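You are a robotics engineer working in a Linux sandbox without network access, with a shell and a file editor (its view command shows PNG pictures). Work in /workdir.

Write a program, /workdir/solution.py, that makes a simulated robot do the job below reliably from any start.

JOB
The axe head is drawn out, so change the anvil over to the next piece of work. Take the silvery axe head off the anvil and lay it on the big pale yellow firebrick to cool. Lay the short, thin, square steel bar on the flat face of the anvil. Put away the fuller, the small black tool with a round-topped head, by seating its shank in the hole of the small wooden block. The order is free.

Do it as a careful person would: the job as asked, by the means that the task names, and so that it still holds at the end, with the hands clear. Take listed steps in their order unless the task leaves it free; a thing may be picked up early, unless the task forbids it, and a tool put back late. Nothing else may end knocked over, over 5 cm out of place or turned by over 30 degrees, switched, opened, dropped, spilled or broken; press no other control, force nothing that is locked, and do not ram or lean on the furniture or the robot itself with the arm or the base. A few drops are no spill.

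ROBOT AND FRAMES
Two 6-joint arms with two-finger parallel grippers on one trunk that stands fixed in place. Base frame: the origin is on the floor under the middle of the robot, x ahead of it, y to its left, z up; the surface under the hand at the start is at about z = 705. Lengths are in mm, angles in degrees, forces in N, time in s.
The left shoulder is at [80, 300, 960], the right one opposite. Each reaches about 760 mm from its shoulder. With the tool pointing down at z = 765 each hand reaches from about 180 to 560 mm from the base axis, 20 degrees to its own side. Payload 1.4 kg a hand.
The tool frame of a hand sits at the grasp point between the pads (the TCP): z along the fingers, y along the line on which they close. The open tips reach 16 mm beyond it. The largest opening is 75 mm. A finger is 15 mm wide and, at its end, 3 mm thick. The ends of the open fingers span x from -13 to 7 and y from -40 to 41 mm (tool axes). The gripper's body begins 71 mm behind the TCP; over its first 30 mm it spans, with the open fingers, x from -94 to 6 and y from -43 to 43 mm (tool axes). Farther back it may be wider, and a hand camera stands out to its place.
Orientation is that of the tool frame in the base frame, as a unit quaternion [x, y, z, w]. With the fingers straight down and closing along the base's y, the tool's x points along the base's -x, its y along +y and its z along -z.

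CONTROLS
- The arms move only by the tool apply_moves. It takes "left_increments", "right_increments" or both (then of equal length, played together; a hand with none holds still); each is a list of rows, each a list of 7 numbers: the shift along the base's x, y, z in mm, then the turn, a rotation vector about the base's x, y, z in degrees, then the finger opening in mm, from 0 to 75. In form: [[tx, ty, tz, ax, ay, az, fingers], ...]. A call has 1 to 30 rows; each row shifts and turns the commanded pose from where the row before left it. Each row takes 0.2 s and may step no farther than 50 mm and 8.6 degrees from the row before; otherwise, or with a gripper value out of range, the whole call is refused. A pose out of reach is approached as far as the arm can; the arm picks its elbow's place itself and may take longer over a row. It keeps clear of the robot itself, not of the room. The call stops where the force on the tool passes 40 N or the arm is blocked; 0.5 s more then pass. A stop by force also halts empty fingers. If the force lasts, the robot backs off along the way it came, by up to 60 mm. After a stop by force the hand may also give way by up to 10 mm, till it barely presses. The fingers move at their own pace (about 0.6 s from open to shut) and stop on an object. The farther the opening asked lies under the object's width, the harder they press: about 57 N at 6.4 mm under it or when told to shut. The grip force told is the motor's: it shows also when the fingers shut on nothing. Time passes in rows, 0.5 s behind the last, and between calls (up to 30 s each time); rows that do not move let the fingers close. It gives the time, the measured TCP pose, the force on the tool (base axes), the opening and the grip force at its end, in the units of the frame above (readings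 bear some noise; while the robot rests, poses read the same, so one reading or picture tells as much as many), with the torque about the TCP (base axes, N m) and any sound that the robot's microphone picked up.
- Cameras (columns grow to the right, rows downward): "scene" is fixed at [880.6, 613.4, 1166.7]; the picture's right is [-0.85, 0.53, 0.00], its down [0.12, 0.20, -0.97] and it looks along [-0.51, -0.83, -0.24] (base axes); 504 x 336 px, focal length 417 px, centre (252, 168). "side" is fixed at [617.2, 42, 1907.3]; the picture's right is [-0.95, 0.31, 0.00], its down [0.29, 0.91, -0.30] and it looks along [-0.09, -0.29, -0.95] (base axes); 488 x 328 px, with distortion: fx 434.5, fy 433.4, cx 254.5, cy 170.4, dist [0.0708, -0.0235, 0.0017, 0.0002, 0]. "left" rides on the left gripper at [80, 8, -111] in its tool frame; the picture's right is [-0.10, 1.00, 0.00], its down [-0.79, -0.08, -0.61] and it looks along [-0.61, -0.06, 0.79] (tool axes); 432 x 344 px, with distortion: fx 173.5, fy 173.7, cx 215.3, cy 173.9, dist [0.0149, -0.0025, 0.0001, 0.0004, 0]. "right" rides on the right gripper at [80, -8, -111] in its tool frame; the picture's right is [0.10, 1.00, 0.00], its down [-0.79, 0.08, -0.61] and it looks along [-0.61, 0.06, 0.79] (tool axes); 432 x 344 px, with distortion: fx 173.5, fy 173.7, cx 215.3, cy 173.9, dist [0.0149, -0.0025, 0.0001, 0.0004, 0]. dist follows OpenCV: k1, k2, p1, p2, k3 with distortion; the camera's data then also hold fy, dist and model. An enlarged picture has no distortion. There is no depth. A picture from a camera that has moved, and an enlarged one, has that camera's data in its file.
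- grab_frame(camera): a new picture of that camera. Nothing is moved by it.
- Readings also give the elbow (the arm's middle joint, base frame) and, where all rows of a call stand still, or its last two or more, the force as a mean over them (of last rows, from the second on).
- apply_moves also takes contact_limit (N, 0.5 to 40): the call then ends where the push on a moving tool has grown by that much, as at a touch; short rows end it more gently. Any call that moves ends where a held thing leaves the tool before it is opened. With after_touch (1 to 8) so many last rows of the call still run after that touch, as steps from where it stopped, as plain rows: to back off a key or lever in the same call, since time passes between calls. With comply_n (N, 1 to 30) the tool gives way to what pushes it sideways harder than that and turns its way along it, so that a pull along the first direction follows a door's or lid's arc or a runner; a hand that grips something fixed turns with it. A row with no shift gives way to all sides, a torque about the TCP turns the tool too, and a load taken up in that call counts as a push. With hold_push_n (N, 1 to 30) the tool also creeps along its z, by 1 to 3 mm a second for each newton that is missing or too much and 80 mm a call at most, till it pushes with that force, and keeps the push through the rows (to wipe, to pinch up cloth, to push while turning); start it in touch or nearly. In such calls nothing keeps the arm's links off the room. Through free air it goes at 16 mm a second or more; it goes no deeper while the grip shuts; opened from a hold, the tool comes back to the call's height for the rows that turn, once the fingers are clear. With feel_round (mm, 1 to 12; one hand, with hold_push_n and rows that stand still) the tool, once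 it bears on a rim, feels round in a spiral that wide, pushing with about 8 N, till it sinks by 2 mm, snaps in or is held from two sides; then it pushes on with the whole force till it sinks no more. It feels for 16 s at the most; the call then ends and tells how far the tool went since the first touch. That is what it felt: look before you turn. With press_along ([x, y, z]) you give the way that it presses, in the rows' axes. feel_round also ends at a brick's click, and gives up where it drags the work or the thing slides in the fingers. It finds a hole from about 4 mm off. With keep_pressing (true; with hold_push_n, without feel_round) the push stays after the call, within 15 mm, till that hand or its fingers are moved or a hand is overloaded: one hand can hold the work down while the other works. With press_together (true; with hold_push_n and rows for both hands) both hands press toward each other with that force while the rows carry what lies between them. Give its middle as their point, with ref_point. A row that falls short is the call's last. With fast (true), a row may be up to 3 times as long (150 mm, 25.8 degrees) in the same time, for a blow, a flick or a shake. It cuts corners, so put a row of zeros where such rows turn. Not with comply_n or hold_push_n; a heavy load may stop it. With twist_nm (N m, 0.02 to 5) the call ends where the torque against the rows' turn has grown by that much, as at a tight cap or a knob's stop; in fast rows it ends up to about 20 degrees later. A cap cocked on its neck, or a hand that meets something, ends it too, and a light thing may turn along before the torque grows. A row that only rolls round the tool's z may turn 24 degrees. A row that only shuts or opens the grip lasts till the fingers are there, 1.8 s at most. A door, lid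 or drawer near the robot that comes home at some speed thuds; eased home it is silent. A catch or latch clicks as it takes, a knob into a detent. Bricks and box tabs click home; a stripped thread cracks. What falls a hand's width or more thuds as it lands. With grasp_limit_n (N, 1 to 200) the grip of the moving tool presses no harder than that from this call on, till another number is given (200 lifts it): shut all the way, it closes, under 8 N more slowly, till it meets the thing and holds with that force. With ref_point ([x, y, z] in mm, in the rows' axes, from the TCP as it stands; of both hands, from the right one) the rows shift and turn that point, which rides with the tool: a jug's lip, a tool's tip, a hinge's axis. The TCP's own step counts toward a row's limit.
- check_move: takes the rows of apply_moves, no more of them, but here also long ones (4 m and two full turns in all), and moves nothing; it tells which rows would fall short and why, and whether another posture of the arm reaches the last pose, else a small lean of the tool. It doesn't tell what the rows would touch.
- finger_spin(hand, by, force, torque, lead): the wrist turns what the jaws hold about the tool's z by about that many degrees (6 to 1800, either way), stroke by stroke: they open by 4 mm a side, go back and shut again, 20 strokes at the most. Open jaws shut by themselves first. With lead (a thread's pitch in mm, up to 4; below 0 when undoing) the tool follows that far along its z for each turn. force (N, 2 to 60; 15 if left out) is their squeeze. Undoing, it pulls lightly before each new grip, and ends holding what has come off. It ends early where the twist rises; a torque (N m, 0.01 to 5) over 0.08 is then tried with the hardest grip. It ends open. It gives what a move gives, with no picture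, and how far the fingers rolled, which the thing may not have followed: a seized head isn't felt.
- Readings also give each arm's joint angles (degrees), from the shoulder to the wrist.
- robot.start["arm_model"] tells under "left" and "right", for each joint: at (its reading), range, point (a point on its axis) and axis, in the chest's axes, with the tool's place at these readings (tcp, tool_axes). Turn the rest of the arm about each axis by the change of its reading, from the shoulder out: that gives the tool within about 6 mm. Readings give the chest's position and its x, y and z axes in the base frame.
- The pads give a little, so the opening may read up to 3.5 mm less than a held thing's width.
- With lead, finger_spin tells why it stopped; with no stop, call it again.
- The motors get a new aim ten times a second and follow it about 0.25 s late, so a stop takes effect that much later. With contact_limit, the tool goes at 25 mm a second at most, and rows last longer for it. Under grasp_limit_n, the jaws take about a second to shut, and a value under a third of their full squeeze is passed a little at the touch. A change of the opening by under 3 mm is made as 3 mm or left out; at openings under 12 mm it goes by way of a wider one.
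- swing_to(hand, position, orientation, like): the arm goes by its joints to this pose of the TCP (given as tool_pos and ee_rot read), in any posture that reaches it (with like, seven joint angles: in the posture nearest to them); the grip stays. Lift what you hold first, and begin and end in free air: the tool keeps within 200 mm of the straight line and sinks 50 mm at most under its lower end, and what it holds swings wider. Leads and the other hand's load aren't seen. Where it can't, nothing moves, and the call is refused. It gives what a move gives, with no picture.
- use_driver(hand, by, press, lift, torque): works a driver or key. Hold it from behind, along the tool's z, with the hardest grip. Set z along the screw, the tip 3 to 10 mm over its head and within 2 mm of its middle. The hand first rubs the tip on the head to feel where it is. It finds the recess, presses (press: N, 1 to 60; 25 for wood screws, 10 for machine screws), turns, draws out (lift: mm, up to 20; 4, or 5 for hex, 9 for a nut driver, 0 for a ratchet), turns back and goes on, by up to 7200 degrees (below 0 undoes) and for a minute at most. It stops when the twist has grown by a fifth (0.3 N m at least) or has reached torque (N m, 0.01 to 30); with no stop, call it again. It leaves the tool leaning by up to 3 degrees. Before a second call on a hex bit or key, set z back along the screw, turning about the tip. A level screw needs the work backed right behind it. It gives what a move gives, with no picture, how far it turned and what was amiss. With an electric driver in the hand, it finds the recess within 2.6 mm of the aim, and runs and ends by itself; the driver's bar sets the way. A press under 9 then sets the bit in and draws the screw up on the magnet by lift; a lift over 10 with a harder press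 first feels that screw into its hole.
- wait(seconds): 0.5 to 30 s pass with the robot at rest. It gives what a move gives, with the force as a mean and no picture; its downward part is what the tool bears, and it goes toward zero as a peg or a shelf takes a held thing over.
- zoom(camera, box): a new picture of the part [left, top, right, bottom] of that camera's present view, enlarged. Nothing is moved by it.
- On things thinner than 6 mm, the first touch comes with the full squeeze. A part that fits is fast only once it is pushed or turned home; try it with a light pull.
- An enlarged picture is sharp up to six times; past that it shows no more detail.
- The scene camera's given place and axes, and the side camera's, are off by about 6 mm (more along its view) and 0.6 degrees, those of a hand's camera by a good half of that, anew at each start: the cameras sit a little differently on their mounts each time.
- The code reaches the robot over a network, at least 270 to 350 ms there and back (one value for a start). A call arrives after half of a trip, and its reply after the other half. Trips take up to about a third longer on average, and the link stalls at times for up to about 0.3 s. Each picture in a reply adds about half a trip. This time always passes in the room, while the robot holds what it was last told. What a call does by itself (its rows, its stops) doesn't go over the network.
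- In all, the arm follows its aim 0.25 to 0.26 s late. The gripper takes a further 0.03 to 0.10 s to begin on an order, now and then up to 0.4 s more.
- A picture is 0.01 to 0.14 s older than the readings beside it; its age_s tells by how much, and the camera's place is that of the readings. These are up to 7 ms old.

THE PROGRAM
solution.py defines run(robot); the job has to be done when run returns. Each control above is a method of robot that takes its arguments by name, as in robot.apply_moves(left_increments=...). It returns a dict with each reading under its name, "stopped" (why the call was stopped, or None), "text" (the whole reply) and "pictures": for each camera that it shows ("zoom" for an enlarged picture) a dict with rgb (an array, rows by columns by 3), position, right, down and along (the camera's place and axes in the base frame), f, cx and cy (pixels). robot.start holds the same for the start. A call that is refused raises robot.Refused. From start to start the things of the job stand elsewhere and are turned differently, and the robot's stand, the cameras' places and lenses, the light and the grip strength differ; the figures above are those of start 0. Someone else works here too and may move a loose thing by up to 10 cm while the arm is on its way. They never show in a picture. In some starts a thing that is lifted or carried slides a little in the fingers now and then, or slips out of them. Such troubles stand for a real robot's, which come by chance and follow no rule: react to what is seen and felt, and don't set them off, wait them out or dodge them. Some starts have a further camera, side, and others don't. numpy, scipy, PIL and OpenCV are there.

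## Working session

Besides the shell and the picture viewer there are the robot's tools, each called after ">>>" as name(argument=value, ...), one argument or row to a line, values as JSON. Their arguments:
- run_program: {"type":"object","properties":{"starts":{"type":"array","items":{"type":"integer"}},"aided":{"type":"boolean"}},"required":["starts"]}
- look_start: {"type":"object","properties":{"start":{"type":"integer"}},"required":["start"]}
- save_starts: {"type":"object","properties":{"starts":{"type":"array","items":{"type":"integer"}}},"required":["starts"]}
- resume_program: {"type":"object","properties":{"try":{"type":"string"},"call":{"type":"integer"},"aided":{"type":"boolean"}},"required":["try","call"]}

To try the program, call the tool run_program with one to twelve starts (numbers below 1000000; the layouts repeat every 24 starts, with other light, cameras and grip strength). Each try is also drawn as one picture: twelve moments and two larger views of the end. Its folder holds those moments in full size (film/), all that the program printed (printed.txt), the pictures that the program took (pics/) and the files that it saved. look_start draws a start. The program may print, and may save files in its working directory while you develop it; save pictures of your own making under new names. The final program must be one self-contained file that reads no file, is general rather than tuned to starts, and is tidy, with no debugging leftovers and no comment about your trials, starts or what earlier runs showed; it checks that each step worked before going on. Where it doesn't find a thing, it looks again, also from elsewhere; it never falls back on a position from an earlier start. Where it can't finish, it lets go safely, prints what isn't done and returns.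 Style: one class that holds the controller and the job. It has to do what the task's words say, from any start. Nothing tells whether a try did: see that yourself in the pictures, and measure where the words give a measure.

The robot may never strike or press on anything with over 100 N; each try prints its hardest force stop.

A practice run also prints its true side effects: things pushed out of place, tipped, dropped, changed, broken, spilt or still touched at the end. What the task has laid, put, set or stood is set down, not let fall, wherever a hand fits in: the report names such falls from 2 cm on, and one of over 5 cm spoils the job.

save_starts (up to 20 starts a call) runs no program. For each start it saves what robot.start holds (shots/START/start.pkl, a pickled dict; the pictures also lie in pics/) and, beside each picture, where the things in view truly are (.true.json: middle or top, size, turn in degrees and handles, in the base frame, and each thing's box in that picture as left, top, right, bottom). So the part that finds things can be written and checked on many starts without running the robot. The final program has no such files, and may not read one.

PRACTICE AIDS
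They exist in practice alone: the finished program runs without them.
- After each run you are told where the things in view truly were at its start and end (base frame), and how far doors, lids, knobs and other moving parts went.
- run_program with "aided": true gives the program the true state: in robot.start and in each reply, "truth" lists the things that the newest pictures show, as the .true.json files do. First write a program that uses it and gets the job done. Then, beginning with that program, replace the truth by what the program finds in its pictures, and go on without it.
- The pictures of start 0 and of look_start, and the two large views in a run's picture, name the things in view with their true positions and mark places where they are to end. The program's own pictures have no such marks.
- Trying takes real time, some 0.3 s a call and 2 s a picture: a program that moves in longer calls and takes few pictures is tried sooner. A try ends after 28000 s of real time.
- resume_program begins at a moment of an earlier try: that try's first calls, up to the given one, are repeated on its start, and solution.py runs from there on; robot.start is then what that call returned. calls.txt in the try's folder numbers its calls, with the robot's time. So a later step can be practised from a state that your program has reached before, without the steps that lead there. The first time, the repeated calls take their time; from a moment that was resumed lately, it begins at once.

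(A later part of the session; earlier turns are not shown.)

>>> run_program(
  starts=[88,89,90,91,92,93,94,95,96,97,98,99],
)

```text
start 88: the program ran to its end; ended at 823 s after 223 calls; force stops 0; side effects: none; picture: runs/038_start88/film.png
truly, at the start (base frame, mm): axe head forging middle [712.0, -335.0, 926.0], turned -169.0 degrees; yellow firebrick middle [495.0, -141.0, 737.0], turned -135.0 degrees; short square bar middle [580.0, -453.0, 711.0], turned -45.0 degrees; anvil face top [682.0, -331.0, 920.0], turned -79.0 degrees; bottom fuller middle [537.0, 85.0, 740.0], turned -90.0 degrees; hole in the wooden block top [460.0, -389.0, 714.0], turned -135.0 degrees; lid middle [385.0, -470.0, 781.0], turned -135.0 degrees; borax tub middle [385.0, -470.0, 744.0], turned -135.0 degrees; cross-pein hammer middle [665.0, 396.0, 721.0], turned -135.0 degrees; oil tin lid middle [477.0, -598.0, 910.0], turned -135.0 degrees; quench oil tin middle [477.0, -598.0, 800.0], turned -135.0 degrees; ball-pein hammer middle [154.0, -115.0, 717.0], turned -135.0 degrees; forge door middle [166.0, -661.0, 887.0], turned to 0.0 degrees (shut 0.0, open 100.0)
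truly, at the end (base frame, mm): axe head forging middle [483.0, -157.0, 781.0], turned -132.0 degrees; yellow firebrick middle [495.0, -141.0, 737.0], turned -135.0 degrees; short square bar middle [679.0, -333.0, 926.0], turned 0.0 degrees; anvil face top [682.0, -331.0, 920.0], turned -79.0 degrees; bottom fuller middle [460.0, -389.0, 749.0], turned -135.0 degrees; hole in the wooden block top [460.0, -389.0, 714.0], turned -135.0 degrees; cross-pein hammer middle [665.0, 396.0, 721.0], turned -135.0 degrees; lid middle [385.0, -470.0, 781.0], turned -135.0 degrees; oil tin lid middle [477.0, -598.0, 910.0], turned -135.0 degrees; borax tub middle [385.0, -470.0, 744.0], turned -135.0 degrees; quench oil tin middle [477.0, -598.0, 800.0], turned -135.0 degrees; forge door middle [166.0, -661.0, 887.0], turned to 0.0 degrees (shut 0.0, open 100.0)
truly, parts that move: forge door turns from 0 (shut) to 100 (open) degrees: 0 at the start, 0 to 0 on the way, 0 at the end

start 89: the program ran to its end; ended at 604 s after 163 calls; force stops 0; side effects: none; picture: runs/038_start89/film.png
truly, at the start (base frame, mm): axe head forging middle [712.0, -335.0, 926.0], turned -169.0 degrees; yellow firebrick middle [495.0, -141.0, 737.0], turned -135.0 degrees; short square bar middle [580.0, -453.0, 711.0], turned -45.0 degrees; anvil face top [682.0, -331.0, 920.0], turned -79.0 degrees; bottom fuller middle [537.0, 85.0, 740.0], turned -90.0 degrees; hole in the wooden block top [460.0, -389.0, 714.0], turned -135.0 degrees; lid middle [385.0, -470.0, 781.0], turned -135.0 degrees; borax tub middle [385.0, -470.0, 744.0], turned -135.0 degrees; cross-pein hammer middle [665.0, 396.0, 721.0], turned -135.0 degrees; oil tin lid middle [477.0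, -598.0, 910.0], turned -135.0 degrees; quench oil tin middle [477.0, -598.0, 800.0], turned -135.0 degrees; ball-pein hammer middle [154.0, -115.0, 717.0], turned -135.0 degrees; forge door middle [166.0, -661.0, 887.0], turned to 0.0 degrees (shut 0.0, open 100.0)
truly, at the end (base frame, mm): axe head forging middle [484.0, -159.0, 781.0], turned -134.0 degrees; yellow firebrick middle [495.0, -141.0, 737.0], turned -135.0 degrees; short square bar middle [676.0, -335.0, 926.0], turned -9.0 degrees; anvil face top [682.0, -331.0, 920.0], turned -79.0 degrees; bottom fuller middle [459.0, -390.0, 749.0], turned 135.0 degrees; hole in the wooden block top [460.0, -389.0, 714.0], turned -135.0 degrees; cross-pein hammer middle [665.0, 396.0, 721.0], turned -135.0 degrees; lid middle [385.0, -470.0, 781.0], turned -135.0 degrees; oil tin lid middle [477.0, -598.0, 910.0], turned -135.0 degrees; borax tub middle [385.0, -470.0, 744.0], turned -135.0 degrees; quench oil tin middle [477.0, -598.0, 800.0], turned -135.0 degrees; forge door middle [166.0, -661.0, 887.0], turned to 0.0 degrees (shut 0.0, open 100.0)
truly, parts that move: forge door turns from 0 (shut) to 100 (open) degrees: 0 at the start, 0 to 0 on the way, 0 at the end

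start 90: the program ran to its end; ended at 544 s after 143 calls; force stops 0; side effects: none; picture: runs/038_start90/film.png
truly, at the start (base frame, mm): axe head forging middle [712.0, -335.0, 926.0], turned -169.0 degrees; yellow firebrick middle [495.0, -141.0, 737.0], turned -135.0 degrees; short square bar middle [580.0, -453.0, 711.0], turned -45.0 degrees; anvil face top [682.0, -331.0, 920.0], turned -79.0 degrees; bottom fuller middle [537.0, 85.0, 740.0], turned -90.0 degrees; hole in the wooden block top [460.0, -389.0, 714.0], turned -135.0 degrees; lid middle [385.0, -470.0, 781.0], turned -135.0 degrees; borax tub middle [385.0, -470.0, 744.0], turned -135.0 degrees; cross-pein hammer middle [665.0, 396.0, 721.0], turned -135.0 degrees; oil tin lid middle [477.0, -598.0, 910.0], turned -135.0 degrees; quench oil tin middle [477.0, -598.0, 800.0], turned -135.0 degrees; ball-pein hammer middle [154.0, -115.0, 717.0], turned -135.0 degrees; forge door middle [166.0, -661.0, 887.0], turned to 0.0 degrees (shut 0.0, open 100.0)
truly, at the end (base frame, mm): axe head forging middle [482.0, -161.0, 781.0], turned -134.0 degrees; yellow firebrick middle [495.0, -141.0, 737.0], turned -135.0 degrees; short square bar middle [670.0, -335.0, 926.0], turned -9.0 degrees; anvil face top [682.0, -331.0, 920.0], turned -79.0 degrees; bottom fuller middle [460.0, -389.0, 749.0], turned -135.0 degrees; hole in the wooden block top [460.0, -389.0, 714.0], turned -135.0 degrees; cross-pein hammer middle [665.0, 396.0, 721.0], turned -135.0 degrees; lid middle [385.0, -470.0, 781.0], turned -135.0 degrees; oil tin lid middle [477.0, -598.0, 910.0], turned -135.0 degrees; borax tub middle [385.0, -470.0, 744.0], turned -135.0 degrees; quench oil tin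 middle [477.0, -598.0, 800.0], turned -135.0 degrees; forge door middle [166.0, -661.0, 887.0], turned to 0.0 degrees (shut 0.0, open 100.0)
truly, parts that move: forge door turns from 0 (shut) to 100 (open) degrees: 0 at the start, 0 to 0 on the way, 0 at the end

start 91: the program ran to its end; ended at 923 s after 250 calls; force stops 1, the hardest at 40 N; side effects: none; picture: runs/038_start91/film.png
truly, at the start (base frame, mm): axe head forging middle [712.0, -406.0, 926.0], turned -169.0 degrees; yellow firebrick middle [495.0, -212.0, 737.0], turned -135.0 degrees; short square bar middle [580.0, -523.0, 711.0], turned -45.0 degrees; anvil face top [682.0, -401.0, 920.0], turned -79.0 degrees; bottom fuller middle [537.0, 14.0, 740.0], turned -90.0 degrees; hole in the wooden block top [460.0, -460.0, 714.0], turned -135.0 degrees; cross-pein hammer middle [665.0, 326.0, 721.0], turned -135.0 degrees; lid middle [385.0, -541.0, 781.0], turned -135.0 degrees; borax tub middle [385.0, -541.0, 744.0], turned -135.0 degrees; ball-pein hammer middle [154.0, -186.0, 717.0], turned -135.0 degrees; oil tin lid middle [477.0, -668.0, 910.0], turned -135.0 degrees; quench oil tin middle [477.0, -668.0, 800.0], turned -135.0 degrees
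truly, at the end (base frame, mm): axe head forging middle [490.0, -222.0, 781.0], turned -137.0 degrees; yellow firebrick middle [495.0, -212.0, 737.0], turned -135.0 degrees; short square bar middle [676.0, -404.0, 926.0], turned 1.0 degrees; anvil face top [682.0, -401.0, 920.0], turned -79.0 degrees; bottom fuller middle [460.0, -461.0, 749.0], turned 135.0 degrees; hole in the wooden block top [460.0, -460.0, 714.0], turned -135.0 degrees; cross-pein hammer middle [665.0, 326.0, 721.0], turned -135.0 degrees; lid middle [385.0, -541.0, 781.0], turned -135.0 degrees; oil tin lid middle [477.0, -668.0, 910.0], turned -135.0 degrees; borax tub middle [385.0, -541.0, 744.0], turned -135.0 degrees; quench oil tin middle [477.0, -668.0, 800.0], turned -135.0 degrees; forge door middle [166.0, -732.0, 887.0], turned to 0.0 degrees (shut 0.0, open 100.0)
truly, parts that move: forge door turns from 0 (shut) to 100 (open) degrees: 0 at the start, 0 to 0 on the way, 0 at the end

start 92: the program ran to its end; ended at 716 s after 219 calls; force stops 0; side effects: none; picture: runs/038_start92/film.png
truly, at the start (base frame, mm): axe head forging middle [712.0, -406.0, 926.0], turned -169.0 degrees; yellow firebrick middle [495.0, -212.0, 737.0], turned -135.0 degrees; short square bar middle [580.0, -523.0, 711.0], turned -45.0 degrees; anvil face top [682.0, -401.0, 920.0], turned -79.0 degrees; bottom fuller middle [537.0, 14.0, 740.0], turned -90.0 degrees; hole in the wooden block top [460.0, -460.0, 714.0], turned -135.0 degrees; forge door middle [166.0, -732.0, 887.0], turned to 0.0 degrees (shut 0.0, open 100.0); lid middle [385.0, -541.0, 781.0], turned -135.0 degrees; cross-pein hammer middle [665.0, 326.0, 721.0], turned -135.0 degrees;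 borax tub middle [385.0, -541.0, 744.0], turned -135.0 degrees; beeswax tin middle [-99.0, -495.0, 716.0], turned -135.0 degrees; ball-pein hammer middle [154.0, -186.0, 717.0], turned -135.0 degrees; oil tin lid middle [477.0, -668.0, 910.0], turned -135.0 degrees; quench oil tin middle [477.0, -668.0, 800.0], turned -135.0 degrees
truly, at the end (base frame, mm): axe head forging middle [483.0, -230.0, 781.0], turned -133.0 degrees; yellow firebrick middle [495.0, -212.0, 737.0], turned -135.0 degrees; short square bar middle [676.0, -405.0, 926.0], turned -8.0 degrees; anvil face top [682.0, -401.0, 920.0], turned -79.0 degrees; bottom fuller middle [459.0, -458.0, 749.0], turned -135.0 degrees; hole in the wooden block top [460.0, -460.0, 714.0], turned -135.0 degrees; cross-pein hammer middle [665.0, 326.0, 721.0], turned -135.0 degrees; lid middle [385.0, -541.0, 781.0], turned -135.0 degrees; oil tin lid middle [477.0, -668.0, 910.0], turned -135.0 degrees; borax tub middle [385.0, -541.0, 744.0], turned -135.0 degrees; quench oil tin middle [477.0, -668.0, 800.0], turned -135.0 degrees; forge door middle [166.0, -732.0, 887.0], turned to 0.0 degrees (shut 0.0, open 100.0); ball-pein hammer middle [154.0, -186.0, 717.0], turned -135.0 degrees
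truly, parts that move: forge door turns from 0 (shut) to 100 (open) degrees: 0 at the start, 0 to 0 on the way, 0 at the end

start 93: the program ran to its end; ended at 539 s after 146 calls; force stops 0; side effects: none; picture: runs/038_start93/film.png
truly, at the start (base frame, mm): axe head forging middle [712.0, -335.0, 926.0], turned -169.0 degrees; yellow firebrick middle [495.0, -141.0, 737.0], turned -135.0 degrees; short square bar middle [580.0, -453.0, 711.0], turned -45.0 degrees; anvil face top [682.0, -331.0, 920.0], turned -79.0 degrees; bottom fuller middle [537.0, 85.0, 740.0], turned -90.0 degrees; hole in the wooden block top [460.0, -389.0, 714.0], turned -135.0 degrees; lid middle [385.0, -470.0, 781.0], turned -135.0 degrees; borax tub middle [385.0, -470.0, 744.0], turned -135.0 degrees; cross-pein hammer middle [665.0, 396.0, 721.0], turned -135.0 degrees; oil tin lid middle [477.0, -598.0, 910.0], turned -135.0 degrees; quench oil tin middle [477.0, -598.0, 800.0], turned -135.0 degrees; ball-pein hammer middle [154.0, -115.0, 717.0], turned -135.0 degrees; forge door middle [166.0, -661.0, 887.0], turned to 0.0 degrees (shut 0.0, open 100.0)
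truly, at the end (base frame, mm): axe head forging middle [490.0, -148.0, 781.0], turned -136.0 degrees; yellow firebrick middle [495.0, -141.0, 737.0], turned -135.0 degrees; short square bar middle [680.0, -336.0, 926.0], turned 1.0 degrees; anvil face top [682.0, -331.0, 920.0], turned -79.0 degrees; bottom fuller middle [461.0, -389.0, 749.0], turned -134.0 degrees; hole in the wooden block top [460.0, -389.0, 714.0], turned -135.0 degrees; cross-pein hammer middle [665.0, 396.0, 721.0], turned -135.0 degrees; lid middle [385.0, -470.0, 781.0], turned -135.0 degrees; oil tin lid middle [477.0, -598.0, 910.0], turned -135.0 degrees; borax tub middle [385.0, -470.0, 744.0], turned -135.0 degrees; quench oil tin middle [477.0, -598.0, 800.0], turned -135.0 degrees; forge door middle [166.0, -661.0, 887.0], turned to 0.0 degrees (shut 0.0, open 100.0)
truly, parts that move: forge door turns from 0 (shut) to 100 (open) degrees: 0 at the start, 0 to 0 on the way, 0 at the end; calliper leg turns from 0 (shut) to 60 (open) degrees: 0 at the start, 0 to 0 on the way, 0 at the end

start 94: the program ran to its end; ended at 597 s after 158 calls; force stops 0; side effects: none; picture: runs/038_start94/film.png
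truly, at the start (base frame, mm): axe head forging middle [712.0, -335.0, 926.0], turned -169.0 degrees; yellow firebrick middle [495.0, -141.0, 737.0], turned -135.0 degrees; short square bar middle [580.0, -453.0, 711.0], turned -45.0 degrees; anvil face top [682.0, -331.0, 920.0], turned -79.0 degrees; bottom fuller middle [537.0, 85.0, 740.0], turned -90.0 degrees; hole in the wooden block top [460.0, -389.0, 714.0], turned -135.0 degrees; lid middle [385.0, -470.0, 781.0], turned -135.0 degrees; borax tub middle [385.0, -470.0, 744.0], turned -135.0 degrees; cross-pein hammer middle [665.0, 396.0, 721.0], turned -135.0 degrees; oil tin lid middle [477.0, -598.0, 910.0], turned -135.0 degrees; quench oil tin middle [477.0, -598.0, 800.0], turned -135.0 degrees; ball-pein hammer middle [154.0, -115.0, 717.0], turned -135.0 degrees; forge door middle [166.0, -661.0, 887.0], turned to 0.0 degrees (shut 0.0, open 100.0)
truly, at the end (base frame, mm): axe head forging middle [479.0, -160.0, 781.0], turned -136.0 degrees; yellow firebrick middle [495.0, -141.0, 737.0], turned -135.0 degrees; short square bar middle [669.0, -336.0, 926.0], turned -2.0 degrees; anvil face top [682.0, -331.0, 920.0], turned -79.0 degrees; bottom fuller middle [460.0, -388.0, 749.0], turned -134.0 degrees; hole in the wooden block top [460.0, -389.0, 714.0], turned -135.0 degrees; cross-pein hammer middle [665.0, 396.0, 721.0], turned -135.0 degrees; lid middle [385.0, -470.0, 781.0], turned -135.0 degrees; oil tin lid middle [477.0, -598.0, 910.0], turned -135.0 degrees; borax tub middle [385.0, -470.0, 744.0], turned -135.0 degrees; quench oil tin middle [477.0, -598.0, 800.0], turned -135.0 degrees; forge door middle [166.0, -661.0, 887.0], turned to 0.0 degrees (shut 0.0, open 100.0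)
truly, parts that move: forge door turns from 0 (shut) to 100 (open) degrees: 0 at the start, 0 to 0 on the way, 0 at the end; calliper leg turns from 0 (shut) to 60 (open) degrees: 0 at the start, 0 to 0 on the way, 0 at the end

start 95: the program ran to its end; ended at 536 s after 141 calls; force stops 0; side effects: none; picture: runs/038_start95/film.png
truly, at the start (base frame, mm): axe head forging middle [712.0, -335.0, 926.0], turned -169.0 degrees; yellow firebrick middle [495.0, -141.0, 737.0], turned -135.0 degrees; short square bar middle [580.0, -453.0, 711.0], turned -45.0 degrees; anvil face top [682.0, -331.0, 920.0], turned -79.0 degrees; bottom fuller middle [537.0, 85.0, 740.0], turned -90.0 degrees; hole in the wooden block top [460.0, -389.0, 714.0], turned -135.0 degrees; lid middle [385.0, -470.0, 781.0], turned -135.0 degrees; borax tub middle [385.0, -470.0, 744.0], turned -135.0 degrees; cross-pein hammer middle [665.0, 396.0, 721.0], turned -135.0 degrees; oil tin lid middle [477.0, -598.0, 910.0], turned -135.0 degrees; quench oil tin middle [477.0, -598.0, 800.0], turned -135.0 degrees; ball-pein hammer middle [154.0, -115.0, 717.0], turned -135.0 degrees; forge door middle [166.0, -661.0, 887.0], turned to 0.0 degrees (shut 0.0, open 100.0)
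truly, at the end (base frame, mm): axe head forging middle [484.0, -159.0, 781.0], turned -134.0 degrees; yellow firebrick middle [495.0, -141.0, 737.0], turned -135.0 degrees; short square bar middle [682.0, -332.0, 926.0], turned -7.0 degrees; anvil face top [682.0, -331.0, 920.0], turned -79.0 degrees; bottom fuller middle [459.0, -389.0, 749.0], turned -135.0 degrees; hole in the wooden block top [460.0, -389.0, 714.0], turned -135.0 degrees; cross-pein hammer middle [665.0, 396.0, 721.0], turned -135.0 degrees; lid middle [385.0, -470.0, 781.0], turned -135.0 degrees; oil tin lid middle [477.0, -598.0, 910.0], turned -135.0 degrees; borax tub middle [385.0, -470.0, 744.0], turned -135.0 degrees; quench oil tin middle [477.0, -598.0, 800.0], turned -135.0 degrees; forge door middle [166.0, -661.0, 887.0], turned to 0.0 degrees (shut 0.0, open 100.0)
truly, parts that move: forge door turns from 0 (shut) to 100 (open) degrees: 0 at the start, 0 to 0 on the way, 0 at the end

start 96: the program ran to its end; ended at 637 s after 218 calls; force stops 0; side effects: none; picture: runs/038_start96/film.png
truly, at the start (base frame, mm): axe head forging middle [712.0, -406.0, 926.0], turned -169.0 degrees; yellow firebrick middle [495.0, -212.0, 737.0], turned -135.0 degrees; short square bar middle [580.0, -523.0, 711.0], turned -45.0 degrees; anvil face top [682.0, -401.0, 920.0], turned -79.0 degrees; bottom fuller middle [537.0, 14.0, 740.0], turned -90.0 degrees; hole in the wooden block top [460.0, -460.0, 714.0], turned -135.0 degrees; forge door middle [166.0, -732.0, 887.0], turned to 0.0 degrees (shut 0.0, open 100.0); cross-pein hammer middle [665.0, 326.0, 721.0], turned -135.0 degrees; lid middle [385.0, -541.0, 781.0], turned -135.0 degrees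; borax tub middle [385.0, -541.0, 744.0], turned -135.0 degrees; beeswax tin middle [-99.0, -495.0, 716.0], turned -135.0 degrees; ball-pein hammer middle [154.0, -186.0, 717.0], turned -135.0 degrees; oil tin lid middle [477.0, -668.0, 910.0], turned -135.0 degrees; quench oil tin middle [477.0, -668.0, 800.0], turned -135.0 degrees; wax brush middle [-172.0, -557.0, 711.0], turned -50.0 degrees
truly, at the end (base frame, mm): axe head forging middle [488.0, -226.0, 781.0], turned -135.0 degrees; yellow firebrick middle [495.0, -212.0, 737.0], turned -135.0 degrees; short square bar middle [685.0, -397.0, 926.0], turned -12.0 degrees; anvil face top [682.0, -401.0, 920.0], turned -79.0 degrees; bottom fuller middle [459.0, -459.0, 749.0], turned -135.0 degrees; hole in the wooden block top [460.0, -460.0, 714.0], turned -135.0 degrees; cross-pein hammer middle [665.0, 326.0, 721.0], turned -135.0 degrees; lid middle [385.0, -541.0, 781.0], turned -135.0 degrees; oil tin lid middle [477.0, -668.0, 910.0], turned -135.0 degrees; borax tub middle [385.0, -541.0, 744.0], turned -135.0 degrees; quench oil tin middle [477.0, -668.0, 800.0], turned -135.0 degrees; forge door middle [166.0, -732.0, 887.0], turned to 0.0 degrees (shut 0.0, open 100.0); ball-pein hammer middle [154.0, -186.0, 717.0], turned -135.0 degrees
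truly, parts that move: forge door turns from 0 (shut) to 100 (open) degrees: 0 at the start, 0 to 0 on the way, 0 at the end; calliper leg turns from 0 (shut) to 60 (open) degrees: 0 at the start, 0 to 0 on the way, 0 at the end

start 97: the program ran to its end; ended at 543 s after 147 calls; force stops 0; side effects: none; picture: runs/038_start97/film.png
truly, at the start (base frame, mm): axe head forging middle [712.0, -335.0, 926.0], turned -169.0 degrees; yellow firebrick middle [495.0, -141.0, 737.0], turned -135.0 degrees; short square bar middle [580.0, -453.0, 711.0], turned -45.0 degrees; anvil face top [682.0, -331.0, 920.0], turned -79.0 degrees; bottom fuller middle [537.0, 85.0, 740.0], turned -90.0 degrees; hole in the wooden block top [460.0, -389.0, 714.0], turned -135.0 degrees; lid middle [385.0, -470.0, 781.0], turned -135.0 degrees; borax tub middle [385.0, -470.0, 744.0], turned -135.0 degrees; cross-pein hammer middle [665.0, 396.0, 721.0], turned -135.0 degrees; oil tin lid middle [477.0, -598.0, 910.0], turned -135.0 degrees; quench oil tin middle [477.0, -598.0, 800.0], turned -135.0 degrees; ball-pein hammer middle [154.0, -115.0, 717.0], turned -135.0 degrees; forge door middle [166.0, -661.0, 887.0], turned to 0.0 degrees (shut 0.0, open 100.0)
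truly, at the end (base frame, mm): axe head forging middle [484.0, -159.0, 781.0], turned -134.0 degrees; yellow firebrick middle [495.0, -141.0, 737.0], turned -135.0 degrees; short square bar middle [683.0, -332.0, 926.0], turned -9.0 degrees; anvil face top [682.0, -331.0, 920.0], turned -79.0 degrees; bottom fuller middle [459.0, -389.0, 749.0], turned -134.0 degrees; hole in the wooden block top [460.0, -389.0, 714.0], turned -135.0 degrees; cross-pein hammer middle [665.0, 396.0, 721.0], turned -135.0 degrees; lid middle [385.0, -470.0, 781.0], turned -135.0 degrees; oil tin lid middle [477.0, -598.0, 910.0], turned -135.0 degrees; borax tub middle [385.0, -470.0, 744.0], turned -135.0 degrees; quench oil tin middle [477.0, -598.0, 800.0], turned -135.0 degrees; forge door middle [166.0, -661.0, 887.0], turned to 0.0 degrees (shut 0.0, open 100.0)
truly, parts that move: forge door turns from 0 (shut) to 100 (open) degrees: 0 at the start, 0 to 0 on the way, 0 at the end; calliper leg turns from 0 (shut) to 60 (open) degrees: 0 at the start, 0 to 0 on the way, 0 at the end

start 98: the program ran to its end; ended at 897 s after 243 calls; force stops 1, the hardest at 40 N; side effects: none; picture: runs/038_start98/film.png
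truly, at the start (base frame, mm): axe head forging middle [712.0, -406.0, 926.0], turned -169.0 degrees; yellow firebrick middle [495.0, -212.0, 737.0], turned -135.0 degrees; short square bar middle [580.0, -523.0, 711.0], turned -45.0 degrees; anvil face top [682.0, -401.0, 920.0], turned -79.0 degrees; bottom fuller middle [537.0, 14.0, 740.0], turned -90.0 degrees; hole in the wooden block top [460.0, -460.0, 714.0], turned -135.0 degrees; cross-pein hammer middle [665.0, 326.0, 721.0], turned -135.0 degrees; lid middle [385.0, -541.0, 781.0], turned -135.0 degrees; borax tub middle [385.0, -541.0, 744.0], turned -135.0 degrees; ball-pein hammer middle [154.0, -186.0, 717.0], turned -135.0 degrees; oil tin lid middle [477.0, -668.0, 910.0], turned -135.0 degrees; quench oil tin middle [477.0, -668.0, 800.0], turned -135.0 degrees
truly, at the end (base frame, mm): axe head forging middle [481.0, -230.0, 781.0], turned -134.0 degrees; yellow firebrick middle [495.0, -212.0, 737.0], turned -135.0 degrees; short square bar middle [681.0, -404.0, 926.0], turned -180.0 degrees; anvil face top [682.0, -401.0, 920.0], turned -79.0 degrees; bottom fuller middle [461.0, -459.0, 749.0], turned -135.0 degrees; hole in the wooden block top [460.0, -460.0, 714.0], turned -135.0 degrees; cross-pein hammer middle [665.0, 326.0, 721.0], turned -135.0 degrees; lid middle [385.0, -541.0, 781.0], turned -135.0 degrees; oil tin lid middle [477.0, -668.0, 910.0], turned -135.0 degrees; borax tub middle [385.0, -541.0, 744.0], turned -135.0 degrees; quench oil tin middle [477.0, -668.0, 800.0], turned -135.0 degrees; forge door middle [166.0, -732.0, 887.0], turned to 0.0 degrees (shut 0.0, open 100.0); ball-pein hammer middle [154.0, -186.0, 717.0], turned -135.0 degrees
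truly, parts that move: forge door turns from 0 (shut) to 100 (open) degrees: 0 at the start, 0 to 0 on the way, 0 at the end; calliper leg turns from 0 (shut) to 60 (open) degrees: 0 at the start, 0 to 0 on the way, 0 at the end

start 99: the program ran to its end; ended at 620 s after 172 calls; force stops 0; side effects: none; picture: runs/038_start99/film.png
truly, at the start (base frame, mm): axe head forging middle [712.0, -335.0, 926.0], turned -169.0 degrees; yellow firebrick middle [495.0, -141.0, 737.0], turned -135.0 degrees; short square bar middle [580.0, -453.0, 711.0], turned -45.0 degrees; anvil face top [682.0, -331.0, 920.0], turned -79.0 degrees; bottom fuller middle [537.0, 85.0, 740.0], turned -90.0 degrees; hole in the wooden block top [460.0, -389.0, 714.0], turned -135.0 degrees; lid middle [385.0, -470.0, 781.0], turned -135.0 degrees; borax tub middle [385.0, -470.0, 744.0], turned -135.0 degrees; cross-pein hammer middle [665.0, 396.0, 721.0], turned -135.0 degrees; oil tin lid middle [477.0, -598.0, 910.0], turned -135.0 degrees; quench oil tin middle [477.0, -598.0, 800.0], turned -135.0 degrees; ball-pein hammer middle [154.0, -115.0, 717.0], turned -135.0 degrees; forge door middle [166.0, -661.0, 887.0], turned to 0.0 degrees (shut 0.0, open 100.0)
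truly, at the end (base frame, mm): axe head forging middle [497.0, -140.0, 781.0], turned -135.0 degrees; yellow firebrick middle [495.0, -141.0, 737.0], turned -135.0 degrees; short square bar middle [682.0, -331.0, 926.0], turned 0.0 degrees; anvil face top [682.0, -331.0, 920.0], turned -79.0 degrees; bottom fuller middle [459.0, -389.0, 749.0], turned -135.0 degrees; hole in the wooden block top [460.0, -389.0, 714.0], turned -135.0 degrees; cross-pein hammer middle [665.0, 396.0, 721.0], turned -135.0 degrees; lid middle [385.0, -470.0, 781.0], turned -135.0 degrees; oil tin lid middle [477.0, -598.0, 910.0], turned -135.0 degrees; borax tub middle [385.0, -470.0, 744.0], turned -135.0 degrees; quench oil tin middle [477.0, -598.0, 800.0], turned -135.0 degrees; forge door middle [166.0, -661.0, 887.0], turned to 0.0 degrees (shut 0.0, open 100.0)
truly, parts that move: forge door turns from 0 (shut) to 100 (open) degrees: 0 at the start, 0 to 0 on the way, 0 at the end
```

```bash
cd /workdir; for k in 88 89 90 91 92 93 94 95 96 97 98 99; do echo "== $k: $(wc -c < runs/038_start$k/printed.txt) $(cat runs/038_start$k/printed.txt | head -3)"; grep -i -n -e 'stopped' -e 'left the tool' runs/038_start$k/calls.txt | cut -c1-220 | head -12; done; ls runs/038_start91; head -5 runs/038_start91/calls.txt | cut -c1-300
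```

```text
== 88: 0 
== 89: 0 
== 90: 0 
== 91: 0 
== 92: 0 
== 93: 0 
== 94: 0 
== 95: 0 
== 96: 0 
== 97: 0 
== 98: 0 
== 99: 0 
calls.txt
film
film.png
pics
printed.txt
solution.py
1 4.9 s apply_moves
2 5.3 s grab_frame
3 8.5 s apply_moves
4 8.9 s grab_frame
5 13.5 s apply_moves
```

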